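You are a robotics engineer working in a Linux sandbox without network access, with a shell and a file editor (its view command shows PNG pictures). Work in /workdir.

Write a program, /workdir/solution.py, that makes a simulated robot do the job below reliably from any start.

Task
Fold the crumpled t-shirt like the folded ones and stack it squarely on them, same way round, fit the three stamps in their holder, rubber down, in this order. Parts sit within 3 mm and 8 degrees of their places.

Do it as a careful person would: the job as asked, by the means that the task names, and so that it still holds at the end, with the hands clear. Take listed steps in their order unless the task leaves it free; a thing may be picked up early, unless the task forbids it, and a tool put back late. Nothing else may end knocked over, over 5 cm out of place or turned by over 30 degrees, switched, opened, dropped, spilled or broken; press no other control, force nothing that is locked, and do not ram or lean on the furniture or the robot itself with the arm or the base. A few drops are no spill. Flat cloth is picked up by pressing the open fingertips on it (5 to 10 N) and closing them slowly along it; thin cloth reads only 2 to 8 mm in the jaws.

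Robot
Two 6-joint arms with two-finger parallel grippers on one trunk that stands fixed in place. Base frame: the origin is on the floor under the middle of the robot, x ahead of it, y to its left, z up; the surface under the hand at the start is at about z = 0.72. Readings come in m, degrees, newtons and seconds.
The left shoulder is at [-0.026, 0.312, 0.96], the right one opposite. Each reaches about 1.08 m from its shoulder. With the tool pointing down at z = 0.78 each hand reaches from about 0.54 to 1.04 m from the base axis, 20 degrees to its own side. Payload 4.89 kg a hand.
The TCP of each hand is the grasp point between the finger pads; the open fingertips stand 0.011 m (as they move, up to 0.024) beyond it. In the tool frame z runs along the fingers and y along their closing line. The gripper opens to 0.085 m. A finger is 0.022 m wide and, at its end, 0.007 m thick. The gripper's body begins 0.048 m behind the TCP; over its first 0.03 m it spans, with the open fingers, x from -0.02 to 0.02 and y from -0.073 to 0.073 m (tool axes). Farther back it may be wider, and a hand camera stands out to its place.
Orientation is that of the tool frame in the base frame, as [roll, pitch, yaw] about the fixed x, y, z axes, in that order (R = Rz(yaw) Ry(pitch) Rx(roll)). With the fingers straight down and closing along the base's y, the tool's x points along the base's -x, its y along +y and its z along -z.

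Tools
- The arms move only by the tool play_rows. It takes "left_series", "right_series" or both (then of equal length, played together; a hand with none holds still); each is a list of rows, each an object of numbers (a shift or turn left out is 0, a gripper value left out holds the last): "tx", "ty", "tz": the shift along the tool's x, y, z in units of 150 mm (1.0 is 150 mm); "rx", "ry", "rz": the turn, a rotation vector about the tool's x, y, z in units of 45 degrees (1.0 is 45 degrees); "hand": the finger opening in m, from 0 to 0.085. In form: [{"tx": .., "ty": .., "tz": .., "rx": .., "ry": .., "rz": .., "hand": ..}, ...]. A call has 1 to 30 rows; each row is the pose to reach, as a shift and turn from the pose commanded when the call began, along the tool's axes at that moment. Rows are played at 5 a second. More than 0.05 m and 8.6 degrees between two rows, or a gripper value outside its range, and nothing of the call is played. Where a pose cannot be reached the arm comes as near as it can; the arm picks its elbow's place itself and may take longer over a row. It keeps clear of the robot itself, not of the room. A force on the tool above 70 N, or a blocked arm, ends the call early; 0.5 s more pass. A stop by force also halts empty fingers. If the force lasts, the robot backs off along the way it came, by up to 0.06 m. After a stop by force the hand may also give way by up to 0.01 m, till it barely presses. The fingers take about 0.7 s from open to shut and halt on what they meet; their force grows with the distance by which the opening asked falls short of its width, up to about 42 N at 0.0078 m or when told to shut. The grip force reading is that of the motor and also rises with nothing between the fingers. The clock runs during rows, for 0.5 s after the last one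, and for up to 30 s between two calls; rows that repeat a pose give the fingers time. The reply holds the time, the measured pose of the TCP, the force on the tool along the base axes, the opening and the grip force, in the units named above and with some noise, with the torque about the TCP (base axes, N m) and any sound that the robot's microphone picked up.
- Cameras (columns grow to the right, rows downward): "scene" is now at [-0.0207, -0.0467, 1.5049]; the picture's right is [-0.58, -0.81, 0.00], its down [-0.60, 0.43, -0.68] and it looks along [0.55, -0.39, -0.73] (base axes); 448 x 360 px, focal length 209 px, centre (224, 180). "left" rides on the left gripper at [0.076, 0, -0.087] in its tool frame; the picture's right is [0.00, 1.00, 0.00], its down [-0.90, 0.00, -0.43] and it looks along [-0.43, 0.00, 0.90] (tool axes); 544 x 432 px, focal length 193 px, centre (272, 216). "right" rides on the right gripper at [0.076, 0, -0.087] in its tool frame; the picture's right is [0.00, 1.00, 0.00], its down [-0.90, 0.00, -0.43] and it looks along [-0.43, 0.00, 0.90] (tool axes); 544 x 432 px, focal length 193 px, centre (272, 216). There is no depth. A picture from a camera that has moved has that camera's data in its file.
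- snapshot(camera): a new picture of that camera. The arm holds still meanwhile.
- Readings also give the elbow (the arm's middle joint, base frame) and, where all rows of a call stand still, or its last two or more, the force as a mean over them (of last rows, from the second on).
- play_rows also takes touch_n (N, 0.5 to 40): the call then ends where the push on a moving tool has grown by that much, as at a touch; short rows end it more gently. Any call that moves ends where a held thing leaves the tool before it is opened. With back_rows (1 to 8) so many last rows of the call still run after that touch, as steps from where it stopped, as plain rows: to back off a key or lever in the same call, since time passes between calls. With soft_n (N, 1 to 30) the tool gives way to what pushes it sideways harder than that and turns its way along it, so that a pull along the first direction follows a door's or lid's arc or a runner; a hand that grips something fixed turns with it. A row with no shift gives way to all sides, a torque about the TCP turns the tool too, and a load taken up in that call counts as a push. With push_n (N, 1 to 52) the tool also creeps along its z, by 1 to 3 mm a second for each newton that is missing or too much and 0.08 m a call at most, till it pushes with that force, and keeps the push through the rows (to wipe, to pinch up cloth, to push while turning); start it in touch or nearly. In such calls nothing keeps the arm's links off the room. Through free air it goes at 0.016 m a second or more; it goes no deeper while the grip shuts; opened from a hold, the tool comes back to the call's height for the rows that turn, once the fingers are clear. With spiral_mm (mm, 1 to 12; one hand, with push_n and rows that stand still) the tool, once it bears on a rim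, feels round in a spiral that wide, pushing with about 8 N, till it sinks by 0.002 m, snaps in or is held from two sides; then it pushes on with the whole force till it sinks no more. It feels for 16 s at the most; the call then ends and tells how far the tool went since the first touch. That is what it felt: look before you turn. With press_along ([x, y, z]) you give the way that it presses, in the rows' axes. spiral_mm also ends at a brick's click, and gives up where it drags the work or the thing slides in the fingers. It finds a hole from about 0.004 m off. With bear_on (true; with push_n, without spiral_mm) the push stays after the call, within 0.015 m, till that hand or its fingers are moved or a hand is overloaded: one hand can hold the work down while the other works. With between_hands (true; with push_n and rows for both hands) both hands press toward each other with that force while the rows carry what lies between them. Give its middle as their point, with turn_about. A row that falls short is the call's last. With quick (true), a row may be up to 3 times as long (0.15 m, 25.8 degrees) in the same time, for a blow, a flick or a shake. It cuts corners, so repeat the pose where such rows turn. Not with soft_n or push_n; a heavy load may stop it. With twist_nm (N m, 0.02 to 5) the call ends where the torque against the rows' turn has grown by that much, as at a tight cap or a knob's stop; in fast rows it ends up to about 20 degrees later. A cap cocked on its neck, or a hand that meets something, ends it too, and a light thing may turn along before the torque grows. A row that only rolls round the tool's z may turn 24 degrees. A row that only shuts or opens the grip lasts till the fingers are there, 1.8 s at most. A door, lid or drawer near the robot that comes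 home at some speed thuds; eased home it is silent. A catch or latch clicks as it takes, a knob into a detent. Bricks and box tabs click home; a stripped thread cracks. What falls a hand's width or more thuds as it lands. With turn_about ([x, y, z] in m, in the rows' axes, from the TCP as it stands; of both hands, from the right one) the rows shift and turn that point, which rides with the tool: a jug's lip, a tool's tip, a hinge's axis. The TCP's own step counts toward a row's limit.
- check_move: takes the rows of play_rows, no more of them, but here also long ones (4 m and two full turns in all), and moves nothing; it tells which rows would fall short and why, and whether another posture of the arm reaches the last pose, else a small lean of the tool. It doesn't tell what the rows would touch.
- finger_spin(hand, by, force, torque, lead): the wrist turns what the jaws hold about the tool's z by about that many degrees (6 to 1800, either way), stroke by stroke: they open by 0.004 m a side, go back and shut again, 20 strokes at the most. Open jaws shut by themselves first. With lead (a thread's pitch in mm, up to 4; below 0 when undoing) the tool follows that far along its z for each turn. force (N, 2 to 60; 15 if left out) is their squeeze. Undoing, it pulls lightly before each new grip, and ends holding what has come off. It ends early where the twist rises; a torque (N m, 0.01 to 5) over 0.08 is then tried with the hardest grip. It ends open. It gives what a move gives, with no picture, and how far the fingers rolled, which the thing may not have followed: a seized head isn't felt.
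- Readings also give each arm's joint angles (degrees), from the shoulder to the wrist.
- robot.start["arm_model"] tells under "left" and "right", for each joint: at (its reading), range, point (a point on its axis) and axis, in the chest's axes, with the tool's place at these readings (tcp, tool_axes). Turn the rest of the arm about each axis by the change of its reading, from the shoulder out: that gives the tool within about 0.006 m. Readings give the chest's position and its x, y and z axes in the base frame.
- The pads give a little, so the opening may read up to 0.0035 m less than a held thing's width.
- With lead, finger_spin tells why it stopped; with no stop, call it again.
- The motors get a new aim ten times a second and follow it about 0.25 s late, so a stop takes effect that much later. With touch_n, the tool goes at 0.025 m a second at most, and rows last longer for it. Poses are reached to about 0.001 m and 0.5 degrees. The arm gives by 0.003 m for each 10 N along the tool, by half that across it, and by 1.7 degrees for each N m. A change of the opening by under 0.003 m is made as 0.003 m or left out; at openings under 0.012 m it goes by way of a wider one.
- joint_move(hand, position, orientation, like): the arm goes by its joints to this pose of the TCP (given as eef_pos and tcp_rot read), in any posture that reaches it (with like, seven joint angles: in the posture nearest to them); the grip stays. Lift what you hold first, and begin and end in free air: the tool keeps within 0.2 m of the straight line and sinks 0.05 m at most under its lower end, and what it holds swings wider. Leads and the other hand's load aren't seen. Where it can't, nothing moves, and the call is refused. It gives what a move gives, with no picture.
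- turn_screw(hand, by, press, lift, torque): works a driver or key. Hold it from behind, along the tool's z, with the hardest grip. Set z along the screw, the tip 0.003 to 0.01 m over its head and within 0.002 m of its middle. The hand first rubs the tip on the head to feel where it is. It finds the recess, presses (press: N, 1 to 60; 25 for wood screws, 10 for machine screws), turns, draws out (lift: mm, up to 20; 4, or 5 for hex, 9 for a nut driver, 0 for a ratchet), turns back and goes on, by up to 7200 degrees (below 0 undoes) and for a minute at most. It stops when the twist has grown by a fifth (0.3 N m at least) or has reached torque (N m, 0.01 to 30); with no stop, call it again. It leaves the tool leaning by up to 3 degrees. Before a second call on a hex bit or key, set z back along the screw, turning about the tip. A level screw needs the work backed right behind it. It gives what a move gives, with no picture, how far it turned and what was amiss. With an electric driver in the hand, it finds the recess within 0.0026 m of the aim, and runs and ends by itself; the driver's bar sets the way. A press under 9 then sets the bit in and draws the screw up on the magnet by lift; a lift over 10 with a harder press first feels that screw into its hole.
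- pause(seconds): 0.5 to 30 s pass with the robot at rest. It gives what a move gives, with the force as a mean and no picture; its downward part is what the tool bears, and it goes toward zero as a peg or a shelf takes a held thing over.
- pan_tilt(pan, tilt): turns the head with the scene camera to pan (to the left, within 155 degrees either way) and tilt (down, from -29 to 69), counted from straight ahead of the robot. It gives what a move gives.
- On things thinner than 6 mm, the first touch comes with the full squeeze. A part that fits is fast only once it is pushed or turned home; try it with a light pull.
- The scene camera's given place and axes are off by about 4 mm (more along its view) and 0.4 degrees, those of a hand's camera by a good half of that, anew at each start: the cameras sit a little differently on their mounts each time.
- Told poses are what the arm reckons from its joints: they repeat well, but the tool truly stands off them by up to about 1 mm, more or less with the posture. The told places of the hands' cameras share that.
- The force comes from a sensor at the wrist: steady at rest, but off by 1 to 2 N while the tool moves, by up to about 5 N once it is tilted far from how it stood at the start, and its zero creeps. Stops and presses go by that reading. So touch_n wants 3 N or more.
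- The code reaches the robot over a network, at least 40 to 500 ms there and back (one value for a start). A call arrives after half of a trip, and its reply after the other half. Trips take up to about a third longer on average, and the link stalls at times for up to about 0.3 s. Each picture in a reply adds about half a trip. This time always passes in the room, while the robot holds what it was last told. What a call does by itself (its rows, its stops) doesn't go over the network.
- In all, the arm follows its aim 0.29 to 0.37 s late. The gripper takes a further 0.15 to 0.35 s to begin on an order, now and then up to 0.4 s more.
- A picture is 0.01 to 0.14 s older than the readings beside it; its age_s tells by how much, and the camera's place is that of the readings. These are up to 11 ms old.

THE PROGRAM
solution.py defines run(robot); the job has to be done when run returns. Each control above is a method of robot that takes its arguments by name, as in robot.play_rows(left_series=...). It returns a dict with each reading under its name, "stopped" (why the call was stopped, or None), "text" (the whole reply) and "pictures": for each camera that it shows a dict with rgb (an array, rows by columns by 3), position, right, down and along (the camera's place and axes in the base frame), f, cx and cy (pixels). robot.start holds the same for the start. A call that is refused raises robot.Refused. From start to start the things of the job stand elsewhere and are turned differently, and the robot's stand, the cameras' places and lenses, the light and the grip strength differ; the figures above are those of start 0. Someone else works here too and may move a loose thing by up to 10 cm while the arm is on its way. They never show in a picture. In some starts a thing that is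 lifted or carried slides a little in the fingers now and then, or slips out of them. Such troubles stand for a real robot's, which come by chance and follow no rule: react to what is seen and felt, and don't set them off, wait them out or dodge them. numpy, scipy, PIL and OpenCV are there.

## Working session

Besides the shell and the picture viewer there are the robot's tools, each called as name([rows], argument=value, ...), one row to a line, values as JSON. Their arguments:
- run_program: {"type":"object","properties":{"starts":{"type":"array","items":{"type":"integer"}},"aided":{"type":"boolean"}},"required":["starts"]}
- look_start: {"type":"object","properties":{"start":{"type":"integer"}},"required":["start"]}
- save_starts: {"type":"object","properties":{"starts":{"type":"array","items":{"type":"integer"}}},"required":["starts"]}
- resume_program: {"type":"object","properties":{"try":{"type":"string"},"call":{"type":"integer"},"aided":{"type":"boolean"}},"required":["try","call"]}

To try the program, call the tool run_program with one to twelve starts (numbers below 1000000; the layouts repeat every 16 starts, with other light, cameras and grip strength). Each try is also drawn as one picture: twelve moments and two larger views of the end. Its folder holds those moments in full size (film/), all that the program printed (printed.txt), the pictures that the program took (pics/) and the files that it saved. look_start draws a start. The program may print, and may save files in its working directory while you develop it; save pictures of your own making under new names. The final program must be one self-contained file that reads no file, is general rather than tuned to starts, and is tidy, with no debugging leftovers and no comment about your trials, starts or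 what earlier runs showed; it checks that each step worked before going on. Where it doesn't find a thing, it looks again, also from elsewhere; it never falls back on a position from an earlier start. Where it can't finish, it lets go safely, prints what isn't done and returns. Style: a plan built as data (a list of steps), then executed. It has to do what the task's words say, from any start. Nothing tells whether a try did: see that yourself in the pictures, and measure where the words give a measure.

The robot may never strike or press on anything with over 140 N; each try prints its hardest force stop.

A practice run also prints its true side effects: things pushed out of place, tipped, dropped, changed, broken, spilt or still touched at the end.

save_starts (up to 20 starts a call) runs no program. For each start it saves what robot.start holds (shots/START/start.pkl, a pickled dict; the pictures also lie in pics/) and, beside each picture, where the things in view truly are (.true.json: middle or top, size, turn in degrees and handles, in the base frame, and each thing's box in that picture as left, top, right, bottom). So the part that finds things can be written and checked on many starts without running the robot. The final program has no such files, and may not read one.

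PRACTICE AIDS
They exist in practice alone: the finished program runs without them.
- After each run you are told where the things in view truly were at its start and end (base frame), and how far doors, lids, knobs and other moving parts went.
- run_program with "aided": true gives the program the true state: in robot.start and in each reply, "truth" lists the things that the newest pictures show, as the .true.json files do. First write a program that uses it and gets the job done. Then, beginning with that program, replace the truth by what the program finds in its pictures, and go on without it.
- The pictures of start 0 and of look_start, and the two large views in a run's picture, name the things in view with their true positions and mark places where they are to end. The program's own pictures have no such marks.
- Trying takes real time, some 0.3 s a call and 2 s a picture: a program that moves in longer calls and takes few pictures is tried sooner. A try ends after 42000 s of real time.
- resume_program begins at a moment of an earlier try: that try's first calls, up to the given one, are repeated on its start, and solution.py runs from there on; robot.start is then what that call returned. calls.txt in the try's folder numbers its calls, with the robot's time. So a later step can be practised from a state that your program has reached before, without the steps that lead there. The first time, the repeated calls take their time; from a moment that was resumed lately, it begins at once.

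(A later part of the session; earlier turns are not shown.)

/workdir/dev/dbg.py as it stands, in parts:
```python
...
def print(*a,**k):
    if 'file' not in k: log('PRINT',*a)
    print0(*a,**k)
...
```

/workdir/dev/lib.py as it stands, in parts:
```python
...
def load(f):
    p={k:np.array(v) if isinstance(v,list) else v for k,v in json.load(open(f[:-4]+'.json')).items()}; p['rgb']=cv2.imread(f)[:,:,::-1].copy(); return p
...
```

```bash
cd /workdir; cat src/i_fold.py src/j_stamps.py src/k_plan.py; cat dev/dbg.py
```

```text
# ---------------------------------------------------------------- steps: folding and stacking

CROSS_FOLD_X = -0.222
CARRY_HOLDS = ((0.06, -0.06), (0.0,))


def fold_track(start, end, rest):
    """From a pinch in an arc over to the end, the fingers leaning back onto the fold."""
    over, t = end - start[:2], np.linspace(0.25, 1, 4)
    turn = 2 * wrap(bearing(over) - bearing(start[4:]))
    heights = 0.004 + (rest - 0.004) * t + 0.4 * norm(over) * np.sin(np.pi * t)
    return np.vstack([start, pose(start[:2] + np.outer(1 - np.cos(np.pi * t), over / 2), TABLE_Z + heights,
                                  start[3] + turn * t, np.outer(-30 * t, unit(over)))])


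def side_tracks(outline, side):
    """Tracks that fold in the sleeve and the hem's corner of an outline, where these stand out on this side."""
    x, y = outline[:, 0], side * outline[:, 1]
    line = np.interp(x, *np.transpose(FOLDED_SIDE[:-3:-1]))
    tracks = []
    for zone in (x > -0.25, x < -0.38):
        beyond = np.where(zone, y - line, -1)
        if beyond.max() > 0.013:
            edge_x = x[beyond > beyond.max() - 0.02].mean()
            i = np.argmax(beyond - 10 * abs(x - edge_x) - (beyond < beyond.max() - 0.03))
            start = pinch_pose(outline[i], vec(0, -side), min(PINCH_DEPTH, 0.005 + beyond[i] / 2))
            end_y = min(2 * line[i] - side * start[1] + 0.004, side * start[1] - 0.03)
            tracks.append(fold_track(start, vec(min(x[i], -0.1), side * end_y), 0.018))
    return tracks


def collar_edges(outline, offsets):
    """The points of an outline's collar end that lie so far from its middle line."""
    return [outline[np.argmin(abs(outline[:, 1] - y) + (outline[:, 0] < -0.1))] for y in offsets]


def cross_tracks(outline, offsets):
    """Tracks that fold the collar end over the hem end."""
    tracks = []
    for edge, y in zip(collar_edges(outline, offsets), offsets):
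        start = pinch_pose(edge, vec(-1, 0))
        tracks.append(fold_track(start, vec(2 * CROSS_FOLD_X - start[0] + 0.004, start[1]), 0.026))
        tracks[-1][1:, 5] -= 6 * np.sign(y)
    return tracks


def folding_margins(room, places):
    folds = side_tracks(FLAT[0], 1), side_tracks(FLAT[0], -1), cross_tracks(STRIP[0], (0.068, -0.068))
    return np.min([margins_of(room, tracks_at(tracks, places)) for tracks in folds], 0)


def carry_tracks(outline, offsets, z, places, pile):
    """Tracks that lift the folded shirt by its collar end and lay it on the pile, for each of its places."""
    firsts, lays = [], []
    for edge, y in zip(collar_edges(outline, offsets), offsets):
        start = pinch_pose(edge, vec(-1, 0), 0.045, z)
        firsts.append([start, pose(start[:2] - (0.12, 0), PILE_Z + 0.26, start[3])])
        lays.append(lay_track(start[:2] + (0.015, 0), start[3], vec(1, 0), 0.18, 25, 0.016, 0.01, PILE_Z))
        lays[-1][:2, 4] -= 15
        lays[-1][:, 5] -= 6 * np.sign(y)
    return chained(tracks_at(firsts, places), tracks_at(lays, pile))


def places_to_fold(room, pile):
    """The best places for the flat shirt, and their margins."""
    footprint = np.vstack([FLAT[0][::5], [(0.03, 0), (-0.46, 0.14), (-0.46, -0.14)]])
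    places, clear = room.places(footprint, 2500)
    folded = np.column_stack([placed(vec(2 * CROSS_FOLD_X, 0), places), places[:, 2] + 180])
    two, one = (margins_of(room, carry_tracks(PACKET[0], offsets, TABLE_Z, folded, pile)) for offsets in CARRY_HOLDS)
    fitness = soft_least(clear + 0.01, folding_margins(room, places) - 0.005, np.maximum(two + 0.01, np.minimum(one, 0.01)))
    good = np.argsort(-fitness)[:250]
    return places[good], fitness[good]


def shirt_as(work, *shapes):
    """The shirt's place, and its outline in its own frame; it has to have one of these shapes."""
    cloth = find_shirt(work)
    fits = [cloth.find(shape, work.shirt_angle + np.arange(-30, 31, 5)) for shape in shapes] if cloth else []
    fit = max(fits, key=lambda fit: fit.share, default=None)
    if not fit or fit.share < 0.6:
        raise Spoilt("the shirt has lost its shape")
    work.shirt_angle = fit.place[2]
    return fit.place, unplaced(cloth.outline, fit.place)


def fold_over(work, place, *choices):
    """Folds along the first of these sets of tracks that the hands can follow."""
    for tracks in choices:
        way = best_way(work.room, tracks_at(tracks, place))
        if way.margin > ENOUGH:
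            work.pinch(way)
            work.move(*legs_of(way.poses, GENTLE))
            work.release()
            return
    raise Spoilt("the shirt lies out of reach")


def fold_side(work, side, before, after):
    """Folds one side in, and again whatever of it still stands out."""
    for folds in range(4):
        place, outline = shirt_as(work, before, after)
        tracks = side_tracks(outline, side)
        if not tracks:
            return
        if folds < 3:
            fold_over(work, place, tracks, tracks[:1], tracks[1:] or tracks)
    raise Spoilt("a side of the shirt still stands out")


def fold_across(work):
    """Folds the collar end over the hem end, which brings the collar and the print on top."""
    if not is_packet(find_shirt(work)):
        place, outline = shirt_as(work, STRIP)
        fold_over(work, place, cross_tracks(outline, (0.068, -0.068)), cross_tracks(outline, (0.0,)))
        work.shirt_near = placed(vec(1.5 * CROSS_FOLD_X, 0), place)
        if not is_packet(find_shirt(work)):
            raise Spoilt("the folded shirt is not neat")


def is_packet(cloth):
    fit = cloth and cloth.packet()
    return bool(fit) and fit.share > 0.6 and 0.03 < cloth.area < 0.047


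def carry_to_pile(work, cloth, z):
    """Lifts the folded shirt by its collar end, with both hands if they reach, and lays it on the pile."""
    place = cloth.packet().place
    for offsets in CARRY_HOLDS:
        way = best_way(work.room, carry_tracks(unplaced(cloth.outline, place), offsets, z, place, work.pile))
        if way.margin > ENOUGH:
            work.cloth = cloth
            work.pinch(way, 0.06)
            work.carry(*legs_of(way.poses, GENTLE, 0, 1), *legs_of(way.poses, 0.3, 1, 2))
            work.move(*legs_of(way.poses, 0.15, 2))
            work.release()
            return
    raise Spoilt("the folded shirt lies out of reach")


def stack_shirt(work):
    """Lays the folded shirt on the pile, and lays it anew if it is not square with it."""
    cloth, z = find_shirt(work), TABLE_Z
    if not is_packet(cloth):
        raise Spoilt("the shirt has come unfolded")
    middle = placed(vec(-PACKET_LENGTH / 2, 0), work.pile)
    work.pile = find_pile(work, middle)
    for _ in range(3):
        carry_to_pile(work, cloth, z)
        cloth, z = Cloth(work.look(middle, 0.33, PILE_Z + 0.015, 0.3, 0.0015)), PILE_Z
        if not is_packet(cloth):
            raise Spoilt("the shirt has come unfolded")
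        place = cloth.packet().place
        corners = vec(0, -PACKET_LENGTH)[:, None] * (1, 0)
        if norm(placed(corners, place) - placed(corners, work.pile)).max() < 0.02:
            return
    raise Spoilt("the shirt does not lie squarely on the pile")


# ---------------------------------------------------------------- steps: fitting the stamps

TIP_HEIGHT = 0.016
FINGER_PLAY = 0.014


def room_for_grip(work, views, stamp, place, yaw, width):
    """The margin of the open fingers to what stands round the stamp, and of the gripper's body to the pile."""
    grid = views[0].grid
    standing = sum(view.blue() | view.wooden() & ~view.orange() for view in views) == len(views)
    own = abs(unplaced(grid.points, place)) < np.ptp(stamp.shape[0], axis=0) / 2 + 0.004
    fingers = [(x, side * (width + FINGER_PLAY + y) / 2) for x in (-0.011, 0, 0.011) for y in (0, 0.022) for side in (1, -1)]
    free = -grid.read(grid.depth(grid.opened(standing & ~own.all(-1), 0.003)), placed(fingers, (*place[:2], yaw)), -1)
    body = placed([(x, y) for x in (-0.08, 0.02) for y in (-0.07, 0, 0.07)], (*place[:2], yaw))
    return 2 * min(free.min(), 0.02) - 0.01 * by_pile(work, body, 0.01).sum()


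def way_to_pocket(work, stamp, place, views):
    """The best way from a grip on the stamp down into its pocket."""
    pocket = placed(stamp.pocket, work.holder)
    on_holder = (abs(unplaced(place[:2], work.holder)) < HOLDER_SIZE / 2).all()
    past_pile = by_pile(work, np.linspace(place[:2], pocket, 20), 0.035).any()
    tips = TIP_HEIGHT + vec(RIM_Z if on_holder else TABLE_Z, *[PILE_Z + (0.07 if past_pile else 0.003)] * 2,
                            RIM_Z + 0.005, POCKET_Z)
    tracks, merits = [], []
    for angle, width in stamp.widths.items():
        merit = room_for_grip(work, views, stamp, place, place[2] + angle, width)
        for turn in np.arange(0, 360, stamp.symmetry):
            yaws = angle + vec(place[2], place[2], *[work.holder[2] + turn] * 3)
            tracks.append([pose([place[:2]] * 2 + [pocket] * 3, tips + fingertip(width) - fingertip(0), yaws)])
            merits.append(merit)
    way = best_way(work.room, tracks, vec(*merits), may_lean=False)
    if way.margin < ENOUGH - 0.02:
        raise Setback(f"the {stamp.name} stamp is out of reach")
    return way


def grip_stamp(work, stamp, place, way):
    (hand, poses), = way.poses.items()
    width = stamp.widths[min(stamp.widths, key=lambda angle: abs(wrap(poses[0, 3] - place[2] - angle, 180)))]
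    work.travel({hand: raised(poses[0], 0.045)}, {hand: width + FINGER_PLAY})
    mark_near(work.view(hand, place[:2], TABLE_Z + STAMP_HEIGHT, 0.04, 0.001), stamp, place[:2], 0.009)
    work.move(Leg({hand: raised(poses[0], 0.022)}, 0.1))
    if cut_short(work.play(Leg({hand: poses[0]}, 0.03), touch_n=7)):
        raise Setback("a finger met something beside the stamp")
    work.way = way
    work.move(grip_leg([hand], width - 0.01))
    if abs(work.gap(hand) + 0.001 - width) > 0.004:
        raise Setback(f"the fingers do not hold the {stamp.name} stamp squarely")


def lower_into_pocket(work, way):
    """Sets the stamp down in its pocket, and feels round for that if it comes to rest on the rim."""
    (hand, poses), = way.poses.items()
    work.carry(*legs_of(way.poses, 0.1, 0, 1), *legs_of(way.poses, GENTLE, 1, 2), *legs_of(way.poses, 0.1, 2, 3))
    work.play(Leg({hand: raised(poses[-1], -0.006)}, 0.015), touch_n=5)
    if work.pose(hand)[2] > poses[-1, 2] + 0.003:
        work.play(Leg({hand: work.aim(hand)}), push_n=12, spiral_mm=7)
    if work.gap(hand) < EMPTY_GAP or work.pose(hand)[2] > poses[-1, 2] + 0.004:
        raise Setback("the stamp does not go into its pocket")
    work.release(FINGER_PLAY)


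def pressed_home(work, stamp, hand):
    """Presses on the stamp in its pocket with shut fingers, and tells whether its top is as low as it should be."""
    seated = pose(placed(stamp.pocket, work.holder), POCKET_Z + STAMP_HEIGHT + fingertip(0), work.pose(hand)[3])
    work.move(Leg({hand: raised(seated, 0.04)}, GENTLE), grip_leg([hand], 0.0), Leg({hand: raised(seated, 0.012)}, 0.1))
    work.play(Leg({hand: raised(seated, -0.008)}, 0.015), touch_n=8)
    height = work.pose(hand)[2] - seated[2]
    work.move(Leg({hand: raised(seated, 0.05)}, GENTLE))
    return abs(height) < 0.0025


def fit_stamp(work, stamp):
    place, views = find_stamp(work, stamp)
    way = way_to_pocket(work, stamp, place, views)
    grip_stamp(work, stamp, place, way)
    lower_into_pocket(work, way)
    if not pressed_home(work, stamp, *way.poses):
        raise Setback(f"the {stamp.name} stamp does not sit in its pocket")


# ---------------------------------------------------------------- the plan

Step = namedtuple("Step", "name action arguments needs attempts", defaults=((), None, 4))

PLAN = [
    Step("survey the tables", survey, attempts=3),
    Step("spread the shirt out on its face", spread_shirt, needs="survey the tables", attempts=8),
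    Step("fold in one side", fold_side, (1, BODY, HALF_OPEN), "spread the shirt out on its face"),
    Step("fold in the other side", fold_side, (-1, HALF_OPEN, STRIP), "fold in one side"),
    Step("fold the collar end over", fold_across, needs="fold in the other side"),
    Step("stack the shirt on the pile", stack_shirt, needs="fold the collar end over"),
    Step("measure the holder", find_holder, needs="survey the tables", attempts=2),
    *(Step(f"fit the {stamp.name} stamp", fit_stamp, (stamp,), "measure the holder", 6) for stamp in STAMPS),
    Step("take the hands clear", Worker.travel, ({},), attempts=2),
]
REDO_FROM = 1


def run(robot):
    work, done, failures, index = Worker(robot), {None}, Counter(), 0
    while index < len(PLAN):
        step = PLAN[index]
        if step.needs not in done or failures[step.name] >= step.attempts:
            index += 1
            continue
        try:
            step.action(work, *step.arguments)
            done.add(step.name)
            index += 1
        except Setback as setback:
            print(f"{step.name}: {setback}")
            failures[step.name] += 1
            work.let_go()
            if isinstance(setback, Spoilt) and failures[step.name] < step.attempts:
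                done -= {later.name for later in PLAN[REDO_FROM:]}
                index = REDO_FROM
    missing = [step.name for step in PLAN if step.name not in done]
    print("Not done: " + "; ".join(missing) if missing else "All steps are done.")

# ---- dev harness
import time, json, traceback, inspect
LOG=open('log.txt','w'); T0=time.time(); CAP=100
np.set_printoptions(precision=3,suppress=True,linewidth=200)
def log(*a,**k): print(*a,file=LOG,flush=True)
HEAPS={0:(.462,-.886),1:(.362,-.058),2:(.385,-.039),3:(.429,-.774),4:(.363,-.822),5:(.376,-.895),6:(.852,-.318),7:(.39,-.868),8:(.392,-.117),9:(.364,-.062),10:(.344,-.027),11:(.424,-.176),12:(.462,-.009),13:(.355,-.019),14:(.41,-.075),15:(.326,-.047)}
SKIP={'play_rows','f','call','snapshot','view','play','move','travel','run','run0','<module>','<listcomp>','<genexpr>','<lambda>','where','w'}
def where(n=2):
    f=inspect.currentframe().f_back; out=[]
    while f and len(out)<n and f.f_code.co_name not in('run0','run'):
        if f.f_code.co_name not in SKIP: out.append(f.f_code.co_name)
        f=f.f_back
    return '-'.join(out[::-1])
class Spy:
    def __init__(s,robot):
        s.r=robot; s.start=robot.start; s.Refused=robot.Refused; s.n=0; s.true={}; s.note(s.start); s.last=s.start
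    def note(s,r):
        for t in r.get('truth',[]):
            if t['name']=='folded blue t-shirt' and t['centre'][2]<.74: continue
            s.true[t['name']]=t
    def layout(s):
        c=s.true['blue t-shirt']['centre'][:2]; return min(HEAPS,key=lambda k:norm(vec(*HEAPS[k])-c))
    def __getattr__(s,name):
        def f(**k):
            t=time.time()
            if t-T0>CAP*60: raise RuntimeError('time cap')
            try: r=getattr(s.r,name)(**k)
            except s.Refused as e: log('REFUSED',name,e); raise
            s.n+=1; s.note(r)
            if 'left_eef_pos' in r: s.last=r
            if name=='check_move': return r
            if name=='snapshot':
                sh=s.true.get('blue t-shirt'); tag=where()
                log(s.n,'snap',k['camera'],tag,*([sh.get('lies_open'),sh.get('top_z')] if sh else []))
                p=dict(r['pictures'][k['camera']]); fn='s%03d_%s_%s'%(s.n,k['camera'],tag)
                cv2.imwrite(fn+'.png',p.pop('rgb')[:,:,::-1]); p={a:np.array(b).tolist() for a,b in p.items()}
                if sh and 'own_corners' in sh: p['own']=sh['own_corners']+[sh['neck']]
                p['gap']=s.last.get(k['camera']+'_finger_gap',0); p['joints']=[s.last[h+'_eef_pos']+s.last[h+'_tcp_rot'] for h in HANDS]; json.dump(s.true,open('true%03d.json'%s.n,'w'))
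                json.dump(p,open(fn+'.json','w')); return r
            log(s.n,where(1),*['%s=%s'%(a.replace('_series','')[:5],b if 'series' not in a else len(b)) for a,b in k.items() if a!='quick'],'real %.0f'%(time.time()-t),'t',r.get('t'),(r.get('stopped') or '').replace('stopped in row','STOP').replace('the force on the tool changed by as much as was asked','touch').split('; the commanded')[0][:110],
              *['%s %s F%s g%s/%s'%(h[0],r.get(h+'_eef_pos'),r.get(h+'_contact_force'),r.get(h+'_finger_gap'),r.get(h+'_grasp_force')) for h in HANDS if h+'_series' in k])
            extra=[l for l in r['text'].split('\n') if l and not l.startswith(('t:','left_','right_','chest','head','left joints','right joints','stopped in'))]
            if extra: log('     ',extra)
            return r
        return f
def traced(fn,show):
    def w(*a,**k):
        t=time.process_time(); r=fn(*a,**k); log('  #',where(1),fn.__name__,show(r,*a),'cpu %.1f'%(time.process_time()-t)); return r
    return w
def why(room,poses):
    P={**PARKED,**poses}; T={'apart':arms_apart(P['left'],P['right'])+.012}
    for h,p in poses.items():
        st=posture(h,p).stretch; m,r=arm_balls(h,p); b=np.maximum(room.grid.read(room.tall_distance,m[...,:2],1.),0)
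        T.update({h[0]+'far':STRETCH_LIMIT+.01-st,h[0]+'near':st-STRETCH_LEAST,h[0]+'roll':.002*(ROLL_LIMIT-abs(roll(h,p))),h[0]+'tall':(np.hypot(b,np.maximum(m[...,2]-TALL_Z,0))-r).min(-1)})
    return ','.join('%s@%.1f:%.0f'%(k,T[k].argmin()/BETWEEN,T[k].min()*1000) for k in sorted(T,key=lambda k:T[k].min())[:2])
best_way=traced(best_way,lambda r,room,*a:'%.3f %s %s'%(r.margin,why(room,r.poses),{h:(p[0,:4].round(2).tolist(),p[-1].round(2).tolist()) for h,p in r.poses.items()}))
Cloth.find=traced(Cloth.find,lambda r,c,sh,*a:'%s %.2f %s area %.2f print %s'%([k for k,v in globals().items() if v is sh],r.share,r.place,c.area/SHIRT_AREA,bool(c.print)))
Cloth.packet=traced(Cloth.packet,lambda r,c:r and '%.2f %s area %.4f'%(r.share,r.place,c.area))
Worker.check_cloth_unmoved=traced(Worker.check_cloth_unmoved,lambda r,w,h:vec(*w.unmoved)*1e4)
agreed_place=traced(agreed_place,lambda r,p,s:'%s from %s'%(r.round(4).tolist(),np.round(p,4).tolist()))
places_to_fold=traced(places_to_fold,lambda r,*a:'%s %s'%(r[0][0],r[1][[0,20,-1]]))
run0=run; print0=print
def print(*a,**k):
    if 'file' not in k: log('PRINT',*a)
    print0(*a,**k)
def setup(spy): pass
def run(robot):
    global SPY
    SPY=Spy(robot)
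    try: setup(SPY); run0(SPY)
    except Exception: log(traceback.format_exc()); print0('CRASH')
```

```bash
cd /workdir; cat dev/e8.py; cat dev/mock.py; cat dev/lib.py dev/rooms.py dev/seq.py; ls tmp | head -50; ls runs
```

```text
import pickle
def rows_to(w,P):
    out={}
    for h,ps in P.items():
        f=w.pose(h); ax=tool_axes(f); out[h+'_series']=[dict(zip(("tx","ty","tz","rx","ry","rz"),[*(ax.T@(p[:3]-f[:3])/.15),*(Rotation.from_matrix(ax.T@tool_axes(p)).as_rotvec(degrees=True)/45)])) for p in ps]
    return out
def run(robot):
    w=Worker(robot); rng=np.random.default_rng(int(abs(robot.start['left_eef_pos'][0]*1e4+robot.start['head pan, tilt'][0]*100))); D=[]; t0=time.time()
    w.travel({h:pose((.55,.4*SIDE[h]),1.15) for h in HANDS}); N={h:w.pose(h) for h in HANDS}
    while time.time()-t0<420:
        kind=rng.choice(['two','two','park','body']); c=vec(rng.uniform(.2,.7),rng.uniform(-.5,.5)); z=rng.choice([.75,.78,.9,1.1]); B={}
        for h in HANDS:
            p=pose(c+rng.normal(0,.07,2),z,0,heading(rng.uniform(0,360))*rng.choice([0,0,15,30,45])); p=within_reach(h,p); p[3]=posture(h,p).swing+rng.uniform(-140,140); B[h]=p
        h=HANDS[rng.integers(2)]
        if kind=='park':
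            B[h][:2]=(rng.uniform(.2,.45),-SIDE[h]*rng.uniform(.1,.55)); B[h]=within_reach(h,B[h]); o=other(h); a=rng.uniform(0,110)*SIDE[o]; B[o]=pose(ARM_FOOT[o]+.45*heading(a),1.2,a)
        if kind=='body':
            B[h][:3]=(rng.uniform(0.05,.3),rng.uniform(-.3,.3) if rng.random()<.7 else SIDE[h]*rng.uniform(.6,.9),rng.choice([.75,.75,.8,.9,1.1])); B[h][4:]=heading(rng.normal(0,60))*rng.choice([0,15,30,45]); B[h][3]=posture(h,B[h]).swing+rng.uniform(-140,140); B[other(h)]=PARKED[other(h)]
        if any(abs(wrap(B[h][3]-N[h][3]))>170 or abs(B[h][3]-N[h][3])>170 for h in HANDS): continue
        T=np.linspace(0,1,201); P={}
        for h in HANDS:
            f=filled(h,np.array([N[h],B[h]])); f=np.column_stack([np.interp(T,np.linspace(0,1,5),col) for col in f.T]); P[h]=f
        ok=np.min([arm_margin(None,h,P[h]) for h in HANDS],0)>0; n=201 if ok.all() else ok.argmin()
        if n<60: continue
        m=pairs(P['left'][:n],P['right'][:n]).min((-1,-2))
        if kind=='body':
            if m.min()<.05: continue
            i0,i1=n//2,n-1
        else:
            if m.min()>.02: continue
            i0=np.argmax(m<.07); i1=np.argmax(m<-.03) if m.min()<-.03 else n-1
        idx=np.r_[np.linspace(0,i0,7)[1:-1],np.linspace(i0,i1,22)].astype(int); Q={h:P[h][idx] for h in HANDS}
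        try: r=robot.check_move(**rows_to(w,Q))
        except robot.Refused as e: D.append((kind,Q,'REF '+str(e))); continue
        D.append((kind,Q,r['text']))
    pickle.dump(D,open('checks.pkl','wb')); print0(len(D))
# kinematic mock with a scripted shirt. usage: mock.py layout
import sys,pickle,json,os,glob
L=int(sys.argv[1]); os.makedirs(f'/workdir/tmp/mock{L}',exist_ok=True); os.chdir(f'/workdir/tmp/mock{L}')
exec(compile(open('/workdir/solution.py').read(),'/workdir/solution.py','exec'))
def load(f):
    p={k:np.array(v) if isinstance(v,list) else v for k,v in json.load(open(f[:-4]+'.json')).items()}; p['rgb']=cv2.imread(f)[:,:,::-1].copy(); return p
SV=sorted(glob.glob(f'/workdir/runs/009_start{L}/s*sv*.png')); VIEWS=[View(load(f),ROOM_GRID,TABLE_Z,None if 'scene' in f else .085) for f in SV]
Room0=Room; ROOM=Room0(VIEWS); Room=lambda v:ROOM
T={}
for f in glob.glob(f'/workdir/shots/{L}/pics/*.true.json'):
    for t in json.load(open(f))['things']:
        if not(t['name'].startswith('folded') and t['centre'][2]<.74): T[t['name']]=t
for f in glob.glob(f'/workdir/runs/009_start{L}/true*.json'): T.update(json.load(open(f)))
t=T.get('folded blue t-shirt') if L!=6 else dict(centre=[.35,.2],yaw=-45); PC=vec(*t['centre'][:2],t['yaw']+90); PILE=vec(*placed(vec(.107,0),PC),PC[2])
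HOLD=vec(*ROOM.middle(ROOM.holders[0]),PC[2]); ST={s.name:vec(*T[s.name+' stamp']['centre'][:2],T[s.name+' stamp']['yaw']+90) if s.name+' stamp' in T else vec(*placed(vec(-.1,s.pocket[1]),HOLD),20) for s in STAMPS}
hp=load(glob.glob('/workdir/runs/007_start2/s*heap*.png')[0]); c=vec(*HEAPS[2]); HEAP=Cloth(View(hp,Grid(c-.2,c+.2,.002),.728,.085)).outline-c
o=T['blue t-shirt']; full=lambda a,b:pattern(a,b)[0]
SH=dict(poly=HEAP,place=vec(*HEAPS[L],bearing(vec(*o['own_corners'][3][:2])-HEAPS[L])-bearing(hp['own'][3,:2]-c)),pr=None,n=0)
class Mock:
    class Refused(Exception): pass
    def __init__(s):
        s.start=pickle.load(open(f'/workdir/shots/{L}/start.pkl','rb')); s.st=dict(s.start); s.st['text']=''; s.st['t']=0; s.start['truth']=list(T.values()); s.held=None
    def pan_tilt(s,**k): return dict(s.st)
    def snapshot(s,camera):
        if camera=='scene': return dict(pictures=s.start['pictures'],text='')
        R=Rotation.from_euler('xyz',s.st[camera+'_tcp_rot'],degrees=True).as_matrix()
        p=dict(position=s.st[camera+'_eef_pos']+R@[.076,0,-.087],right=R@[0,1,0],down=R@[-.9025,0,-.4307],along=R@[-.4307,0,.9025],f=192.7,cx=272,cy=216)
        im=np.full((432,544,3),(200,186,156),np.uint8)
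        def fill(q,z,col): cv2.fillPoly(im,[(np.stack(project(p,q,z),-1).clip(-2000,2000)*16).round().astype('i4')],col,cv2.LINE_AA,4)
        def pr(pl,z):
            for y,r,col in ((.049,.02,(220,70,70)),(0,.024,(240,240,230)),(-.049,.014,(50,130,90))): fill(placed(circle(2*r)[0]+(0,y),pl),z,col)
        B=(105,146,158); fill(placed(PACKET[0],PILE),.758,B); pr(vec(*placed(vec(-.138,0),PILE),PILE[2]),.758)
        z=SH.get('z',.728); fill(placed(SH['poly'],SH['place']),z,B)
        if SH['pr'] is not None: pr(vec(*placed(vec(*SH['pr'][:2]),SH['place']),SH['place'][2]+SH['pr'][2]),z)
        fill(placed(rectangle(*HOLDER_SIZE)[0],HOLD),RIM_Z,(230,140,68))
        for st in STAMPS: fill(placed(st.shape[0]+st.pocket,HOLD),RIM_Z,(190,116,56))
        for st,col in zip(STAMPS,((220,80,70),(230,205,70),(70,130,95))): fill(placed(st.shape[0],ST[st.name]),.752,(205,160,100)); fill(placed(circle(.014)[0],ST[st.name]),.752,col)
        p['rgb']=im; return dict(pictures={camera:p},text='')
    def play_rows(s,**k):
        a=Arms(s); a.readings=s.st; R0={h:Rotation.from_euler('xyz',s.st[h+'_tcp_rot'],degrees=True) for h in HANDS}; p0={h:vec(*s.st[h+'_eef_pos']) for h in HANDS}
        hs=[h for h in HANDS if h+'_series' in k]; n=len(k[hs[0]+'_series']); assert n<=30; s.st['t']=round(s.st['t']+n*.2+1,1); w=where(1)
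        for i in range(n):
            for h in hs:
                v=np.array([[0]*6]+[list(r.values())[:6] for r in k[h+'_series']]); d=v[i+1]-v[i]; q=3 if k.get('quick') else 1
                assert (Rotation.from_rotvec(v[i,3:]*45,degrees=True).inv()*Rotation.from_rotvec(v[i+1,3:]*45,degrees=True)).magnitude()<.15*q and norm(d[:3])*.15<=.05*q,(d,q)
                s.st[h+'_eef_pos']=(p0[h]+R0[h].apply(v[i+1,:3]*.15*(.2 if w=='pull_taut' else .6 if 'touch_n' in k and w!='grip_stamp' else 1))).round(4).tolist(); s.st[h+'_tcp_rot']=(R0[h]*Rotation.from_rotvec(v[i+1,3:]*45,degrees=True)).as_euler('xyz',degrees=True).tolist()
                if 'hand' in k[h+'_series'][i]: s.st[h+'_finger_gap']=max(.004,k[h+'_series'][i]['hand']+.009*(w=='grip_stamp'))
                p=a.pose(h); st=posture(h,p).stretch
                if st>.815 or st<.16 or abs(roll(h,p))>168: log('WARN',h,i,p,st,roll(h,p))
            ap=arms_apart(a.pose('left'),a.pose('right'))
            if ap<-.015: log('WARN apart',i,ap)
        return dict(s.st)
rel0=Worker.release
def release(w,*a):
    who=where(4); P=w.way.poses; E=np.array([p[-1] for p in P.values()]); S=np.array([p[-1-3*BETWEEN] for p in P.values()]); d=unit((E-S).mean(0)[:2]); m=E[:,:2].mean(0); ang=bearing(d)
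    if 'draw_out' in who: SH.update(poly=np.array([(.02,.01),(-.15,.07),(-.47,.08),(-.46,-.08),(-.15,-.04),(.02,-.01)]),place=vec(*m,ang),pr=(-.23,.01,90),z=.728)
    elif 'by_ends' in who: SH.update(poly=np.vstack([[(-.105,0)],OPEN_SIDE[5:],np.multiply(OPEN_SIDE[:4:-1],(1,-1))]),place=vec(*(m+.11*d),ang),pr=(-.14,0,0))
    elif 'by_edge' in who: SH.update(poly=FLAT[0],place=vec(*(m-.395*d),ang+180),pr=None)
    elif 'fold_side' in who: SH['n']+=1; SH.update(poly=full(FOLDED_SIDE,OPEN_SIDE) if SH['n']==1 else STRIP[0])
    elif 'fold_across' in who: SH.update(poly=PACKET[0],place=vec(*placed(vec(-.44,0),SH['place']),SH['place'][2]+180),pr=(-.15,0,0))
    elif 'carry_to' in who: SH.update(place=PILE,z=.777)
    rel0(w,*a)
Worker.release=release
t=time.time(); run(Mock()); print0('time',time.time()-t)
import glob,json,sys,pickle,os,time
for f in sorted(glob.glob('/workdir/src/*.py')): exec(compile(open(f).read(),f,'exec'))
np.set_printoptions(precision=4,suppress=True,linewidth=200)
def load(f):
    p={k:np.array(v) if isinstance(v,list) else v for k,v in json.load(open(f[:-4]+'.json')).items()}; p['rgb']=cv2.imread(f)[:,:,::-1].copy(); return p
def shot(run,s,pat): return sorted(glob.glob(f'/workdir/runs/{run:03d}_start{s}/s*{pat}*png'))
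def truth(f): return json.load(open(os.path.dirname(f)+'/true'+os.path.basename(f)[1:4]+'.json'))
def up(im,k=1): 
    im=np.ascontiguousarray(np.clip(im,0,255).astype('u1')[::-1,::-1])
    if im.ndim==2: im=np.dstack([im]*3)
    return cv2.resize(im,None,fx=k,fy=k,interpolation=cv2.INTER_NEAREST if k>=1 else cv2.INTER_AREA)
def px(g,p,k=1):
    n=np.array(g.points.shape[:2]); i=(n-.5-(np.asarray(p)-g.low)/g.cell)*k
    return np.round(i[...,::-1]).astype(int)
def dots(im,g,pts,col,k=1,r=1):
    for q in px(g,np.reshape(pts,(-1,2)),k): cv2.circle(im,(int(q[0]),int(q[1])),r,col,-1)
def label(im,t,y=14): cv2.putText(im,t,(3,y),0,.45,(0,0,0),3); cv2.putText(im,t,(3,y),0,.45,(255,255,0),1); return im
def save(ims,cols,out='/workdir/tmp/a.png'):
    H=max(i.shape[0] for i in ims); W=max(i.shape[1] for i in ims)
    ims=[cv2.copyMakeBorder(i,0,H-i.shape[0],0,W-i.shape[1],0) for i in ims]
    while len(ims)%cols: ims.append(ims[0]*0)
    cv2.imwrite(out,np.vstack([np.hstack(ims[i:i+cols]) for i in range(0,len(ims),cols)])[:,:,::-1])
exec(open('/workdir/dev/lib.py').read())
HEAPS={0:(.462,-.886),1:(.362,-.058),2:(.385,-.039),3:(.429,-.774),4:(.363,-.822),5:(.376,-.895),6:(.852,-.318),7:(.39,-.868),8:(.392,-.117),9:(.364,-.062),10:(.344,-.027),11:(.424,-.176),12:(.462,-.009),13:(.355,-.019),14:(.41,-.075),15:(.326,-.047)}
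def room_of(L,run=9,pat='sv'):
    V=[View(load(f),ROOM_GRID,TABLE_Z,None if 'scene' in f else .085) for f in shot(run,L,pat)]
    R=Room(V); T={}
    for f in glob.glob(f'/workdir/runs/{run:03d}_start{L}/true*.json'): T.update(json.load(open(f)))
    t=T.get('folded blue t-shirt') if L%16!=6 else dict(centre=[.35,.2],yaw=-45); PC=vec(*t['centre'][:2],t['yaw']+90); PILE=vec(*placed(vec(.107,0),PC),PC[2])
    pile=min(R.shirts,key=lambda p:norm(R.middle(p)-PC[:2])); heap=next(p for p in R.shirts if p is not pile); R.settle(pile,heap)
    return R,V,PILE
def room_pic(R,V):
    w=sum(v.seen for v in V); im=sum(v.rgb*v.seen[...,None] for v in V)/np.maximum(w,1)[...,None]
    im[R.tall_distance<0]=im[R.tall_distance<0]*.5+(120,0,0); im[(R.clear_depth>0)&(R.clear_depth<.012)]=(0,255,0)
    return up(im,2)
# seq.py run start [start..]: top views of the shirt at each look
exec(open('/workdir/dev/lib.py').read())
run=int(sys.argv[1]); ims=[]; N=int(os.environ.get('N',8)); K=float(os.environ.get('K',.003)); A=int(os.environ.get('A',0)); B=int(os.environ.get('B',999))
for L in sys.argv[2:]:
    fs=[f for f in sorted(set(shot(run,L,'find_shirt')+shot(run,L,'stack_shirt-look')+shot(run,L,'on_pile'))) if A<=int(os.path.basename(f)[1:4])<=B]; row=[]
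    lg=open(f'/workdir/runs/{run:03d}_start{L}/log.txt').read().split('\n')
    for f in fs:
        p=load(f); n=int(os.path.basename(f)[1:4])
        if 'own' in p: c=(p['own'][:,:2].max(0)+p['own'][:,:2].min(0))/2
        else: c=(p['position']+p['along']*(p['position'][2]-.72)/-p['along'][2])[:2]+0; c=c+unit(p['position'][:2]-c)*.15
        g=Grid(c-.34,c+.34,K); v=View(p,g,.728); im=up(v.rgb)
        i=next(k for k,l in enumerate(lg) if l.startswith('%d snap'%n)); nx=''
        for l in lg[i+1:]:
            if 'best_way' in l: nx=l.split()[1]
            if l[:1].isdigit(): break
        if 'own' in p:
            for q,col in zip(p['own'],((255,0,0),(255,128,0),(0,255,0),(0,255,255),(255,0,255))): dots(im,g,q[:2],col,1,2)
        row.append(label(label(im,'%s:%d %s'%(L,n,nx)),'%.2f %.2f'%tuple(c),im.shape[0]-5))
    while len(row)%N: row.append(row[0]*0)
    ims+=row
save(ims,N)
a.png
cal.pkl
chk.pkl
chk.py
chk2.py
col.py
m0.png
m1.png
m2.png
m3.png
maps.py
mock
mock0
mock0.out
mock1
mock1.out
mock10
mock10.out
mock11
mock11.out
mock13
mock13.out
mock14
mock14.out
mock3
mock3.out
mock4
mock4.out
mock5
mock5.out
mock6
mock6.out
mock8
mock8.out
mock9
mock9.out
mont.py
old_d_plan.py
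t.py
v1.py
v2.py
v3.py
v4.py
v5.py
v6.py
v7.py
003_start1
004_start0
004_start1
004_start10
004_start11
004_start2
004_start3
004_start4
004_start5
004_start6
004_start7
004_start8
004_start9
005_start1
005_start11
005_start12
005_start14
005_start2
005_start8
006_start0
006_start1
006_start2
007_start1
007_start12
007_start13
007_start14
007_start2
007_start9
008_start13
009_start0
009_start1
009_start10
009_start11
009_start13
009_start14
009_start3
009_start4
009_start5
009_start6
009_start8
009_start9
011_start0
011_start1
011_start10
011_start13
011_start4
011_start6
012_start0
012_start1
012_start10
012_start13
012_start4
012_start6
013_start1
013_start2
013_start8
```

```bash
cd /workdir; python - <<'E'
import pickle,numpy as np
D=pickle.load(open('tmp/cal.pkl','rb'))
for x in D: print(type(x),len(x),np.shape(x[0]) if not isinstance(x[0],(tuple,dict)) else [type(a) for a in x[0]]); print(x[0])
E
grep -h "would meet\|blocked\|meet" runs/012_*/log.txt | cut -c1-260 | head -30
```

```text
<class 'list'> 417 [<class 'numpy.ndarray'>, <class 'numpy.ndarray'>, <class 'float'>]
(array([   0.32109136,   -0.38650858,    0.811467  , -133.53985993,
         12.00689127,    0.35387319]), array([ 5.09399814e-01, -4.78789387e-01,  1.19582650e+00, -7.66000089e+00,
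        2.08189956e-18,  1.70000000e-02]), 0.008)
<class 'list'> 983 [<class 'numpy.ndarray'>, <class 'numpy.ndarray'>]
(array([   0.32551098,   -0.38263965,    0.813318  , -132.81013392,
         11.94127984,    0.3524859 ]), array([ 5.09646562e-01, -4.78393670e-01,  1.19558100e+00, -7.61814296e+00,
        2.20436424e-18,  1.80000000e-02]))
<class 'list'> 126 [<class 'str'>, <class 'numpy.ndarray'>, <class 'float'>]
('right', array([   0.12270111,   -0.6548216 ,    0.912545  , -118.67045939,
         12.97702311,   -5.87722101]), 0.014)
<class 'list'> 970 [<class 'str'>, <class 'numpy.ndarray'>]
('left', array([ 3.65067091e-01,  7.58784471e-01,  1.21476500e+00,  2.77500000e+01,
       -9.18485099e-19,  7.50000000e-03]))
      ['right hand out of reach, approached as far as the arm can: row 13 (row 13: the arm would meet the other arm; short by 0.007 m and 1.0 degrees)']
      ['right hand out of reach, approached as far as the arm can: row 3 (row 3: the arm would meet the other arm; short by 0.104 m and 3.0 degrees)']
78 carry left=18 right=18 real 113 t 170.2 STOP 18 (left hand): the arm was blocked (arm near the other arm) l [0.2778, 0.5673, 1.0153] F[0.3, -0.3, -0.7] g0.0039/30.3 r [0.2826, 0.4372, 1.0104] F[0.8, 0.6, -0.6] g0.0056/28.0
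      ['left hand out of reach, approached as far as the arm can: row 17 (row 17: the arm would meet the other arm; short by 0.023 m and 2.0 degrees)', 'right hand out of reach, approached as far as the arm can: row 17 (row 17: the arm would meet the other arm
PRINT stack the shirt on the pile: a move ended early (stopped in row 18 (left hand): the arm was blocked (arm near the other arm); the commanded pose is now the measured one)
      ["left hand out of reach, approached as far as the arm can: row 11 (row 11: the arm would meet the robot's body; short by 0.032 m and 4.0 degrees)"]
      ["left hand out of reach, approached as far as the arm can: row 1 (row 1: the arm would meet the robot's body; short by 0.021 m and 3.0 degrees)"]
      ['left hand out of reach, approached as far as the arm can: row 14 (row 14: the arm would meet the other arm; short by 0.032 m and 1.0 degrees)', 'right hand out of reach, approached as far as the arm can: row 14 (row 14: the arm would meet the other arm
      ['left hand out of reach, approached as far as the arm can: row 14 (row 14: the arm would meet the other arm; short by 0.014 m and 0.0 degrees)', 'right hand out of reach, approached as far as the arm can: row 14 (row 14: the arm would meet the other arm
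101 pinch left=16 right=16 real 12 t 241.4 STOP 15 (left hand): the arm was blocked (arm near the other arm) l [0.4531, 0.3798, 0.9554] F[-0.3, -0.3, 0.6] g0.0403/0.1 r [0.3063, 0.1838, 0.9501] F[-0.6, -0.1, 0.0] g0.0403/0.0
      ['left hand out of reach, approached as far as the arm can: row 14 (row 14: the arm would meet the other arm; short by 0.032 m and 1.0 degrees)', 'right hand out of reach, approached as far as the arm can: row 14 (row 14: the arm would meet the other arm
PRINT fold in the other side: a move ended early (stopped in row 15 (left hand): the arm was blocked (arm near the other arm); the commanded pose is now the measured one)
      ['left hand out of reach, approached as far as the arm can: row 14 (row 14: the arm would meet the other arm; short by 0.022 m and 1.0 degrees)', 'right hand out of reach, approached as far as the arm can: row 14 (row 14: the arm would meet the other arm
      ["left hand out of reach, approached as far as the arm can: row 13 (row 13: the arm would meet the robot's body; short by 0.016 m and 2.0 degrees)"]
      ["left hand out of reach, approached as far as the arm can: row 1 (row 1: the arm would meet the robot's body; short by 0.01 m and 1.0 degrees)"]
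46 release left=5 right=5 real 34 t 97.9 STOP 2 (left hand): the arm was blocked (arm near the robot's body) l [0.238, 0.1686, 0.7606] F[0.3, 0.2, 1.6] g0.0232/0.1 r [0.3911, -0.0288, 0.7635] F[-1.6, -1.3, 0.5] g0.0227/0.1
      ["left hand out of reach, approached as far as the arm can: row 2 (row 2: the arm would meet the robot's body; short by 0.009 m and 0.0 degrees)", 'stops so far: 1']
      ['right hand out of reach, approached as far as the arm can: row 13 (row 13: the arm would meet the other arm; short by 0.014 m and 0.0 degrees)', 'stops so far: 2, the hardest at 70 N']
      ['right hand out of reach, approached as far as the arm can: row 13 (row 13: the arm would meet the other arm; short by 0.016 m and 0.0 degrees)', 'stops so far: 2, the hardest at 70 N']
      ['right hand out of reach, approached as far as the arm can: row 13 (row 13: the arm would meet the other arm; short by 0.025 m and 1.0 degrees)', 'stops so far: 2, the hardest at 70 N']
      ['right hand out of reach, approached as far as the arm can: row 13 (row 13: the arm would meet the other arm; short by 0.017 m and 0.0 degrees)', 'stops so far: 2, the hardest at 70 N']
      ['right hand out of reach, approached as far as the arm can: row 13 (row 13: the arm would meet the other arm; short by 0.03 m and 1.0 degrees)', 'stops so far: 2, the hardest at 70 N']
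      ['right hand out of reach, approached as far as the arm can: row 13 (row 13: the arm would meet the other arm; short by 0.025 m and 1.0 degrees)', 'stops so far: 2, the hardest at 70 N']
      ['right hand out of reach, approached as far as the arm can: row 13 (row 13: the arm would meet the other arm; short by 0.005 m and 0.0 degrees)']
      ['right hand out of reach, approached as far as the arm can: row 13 (row 13: the arm would meet the other arm; short by 0.004 m and 0.0 degrees)']
```

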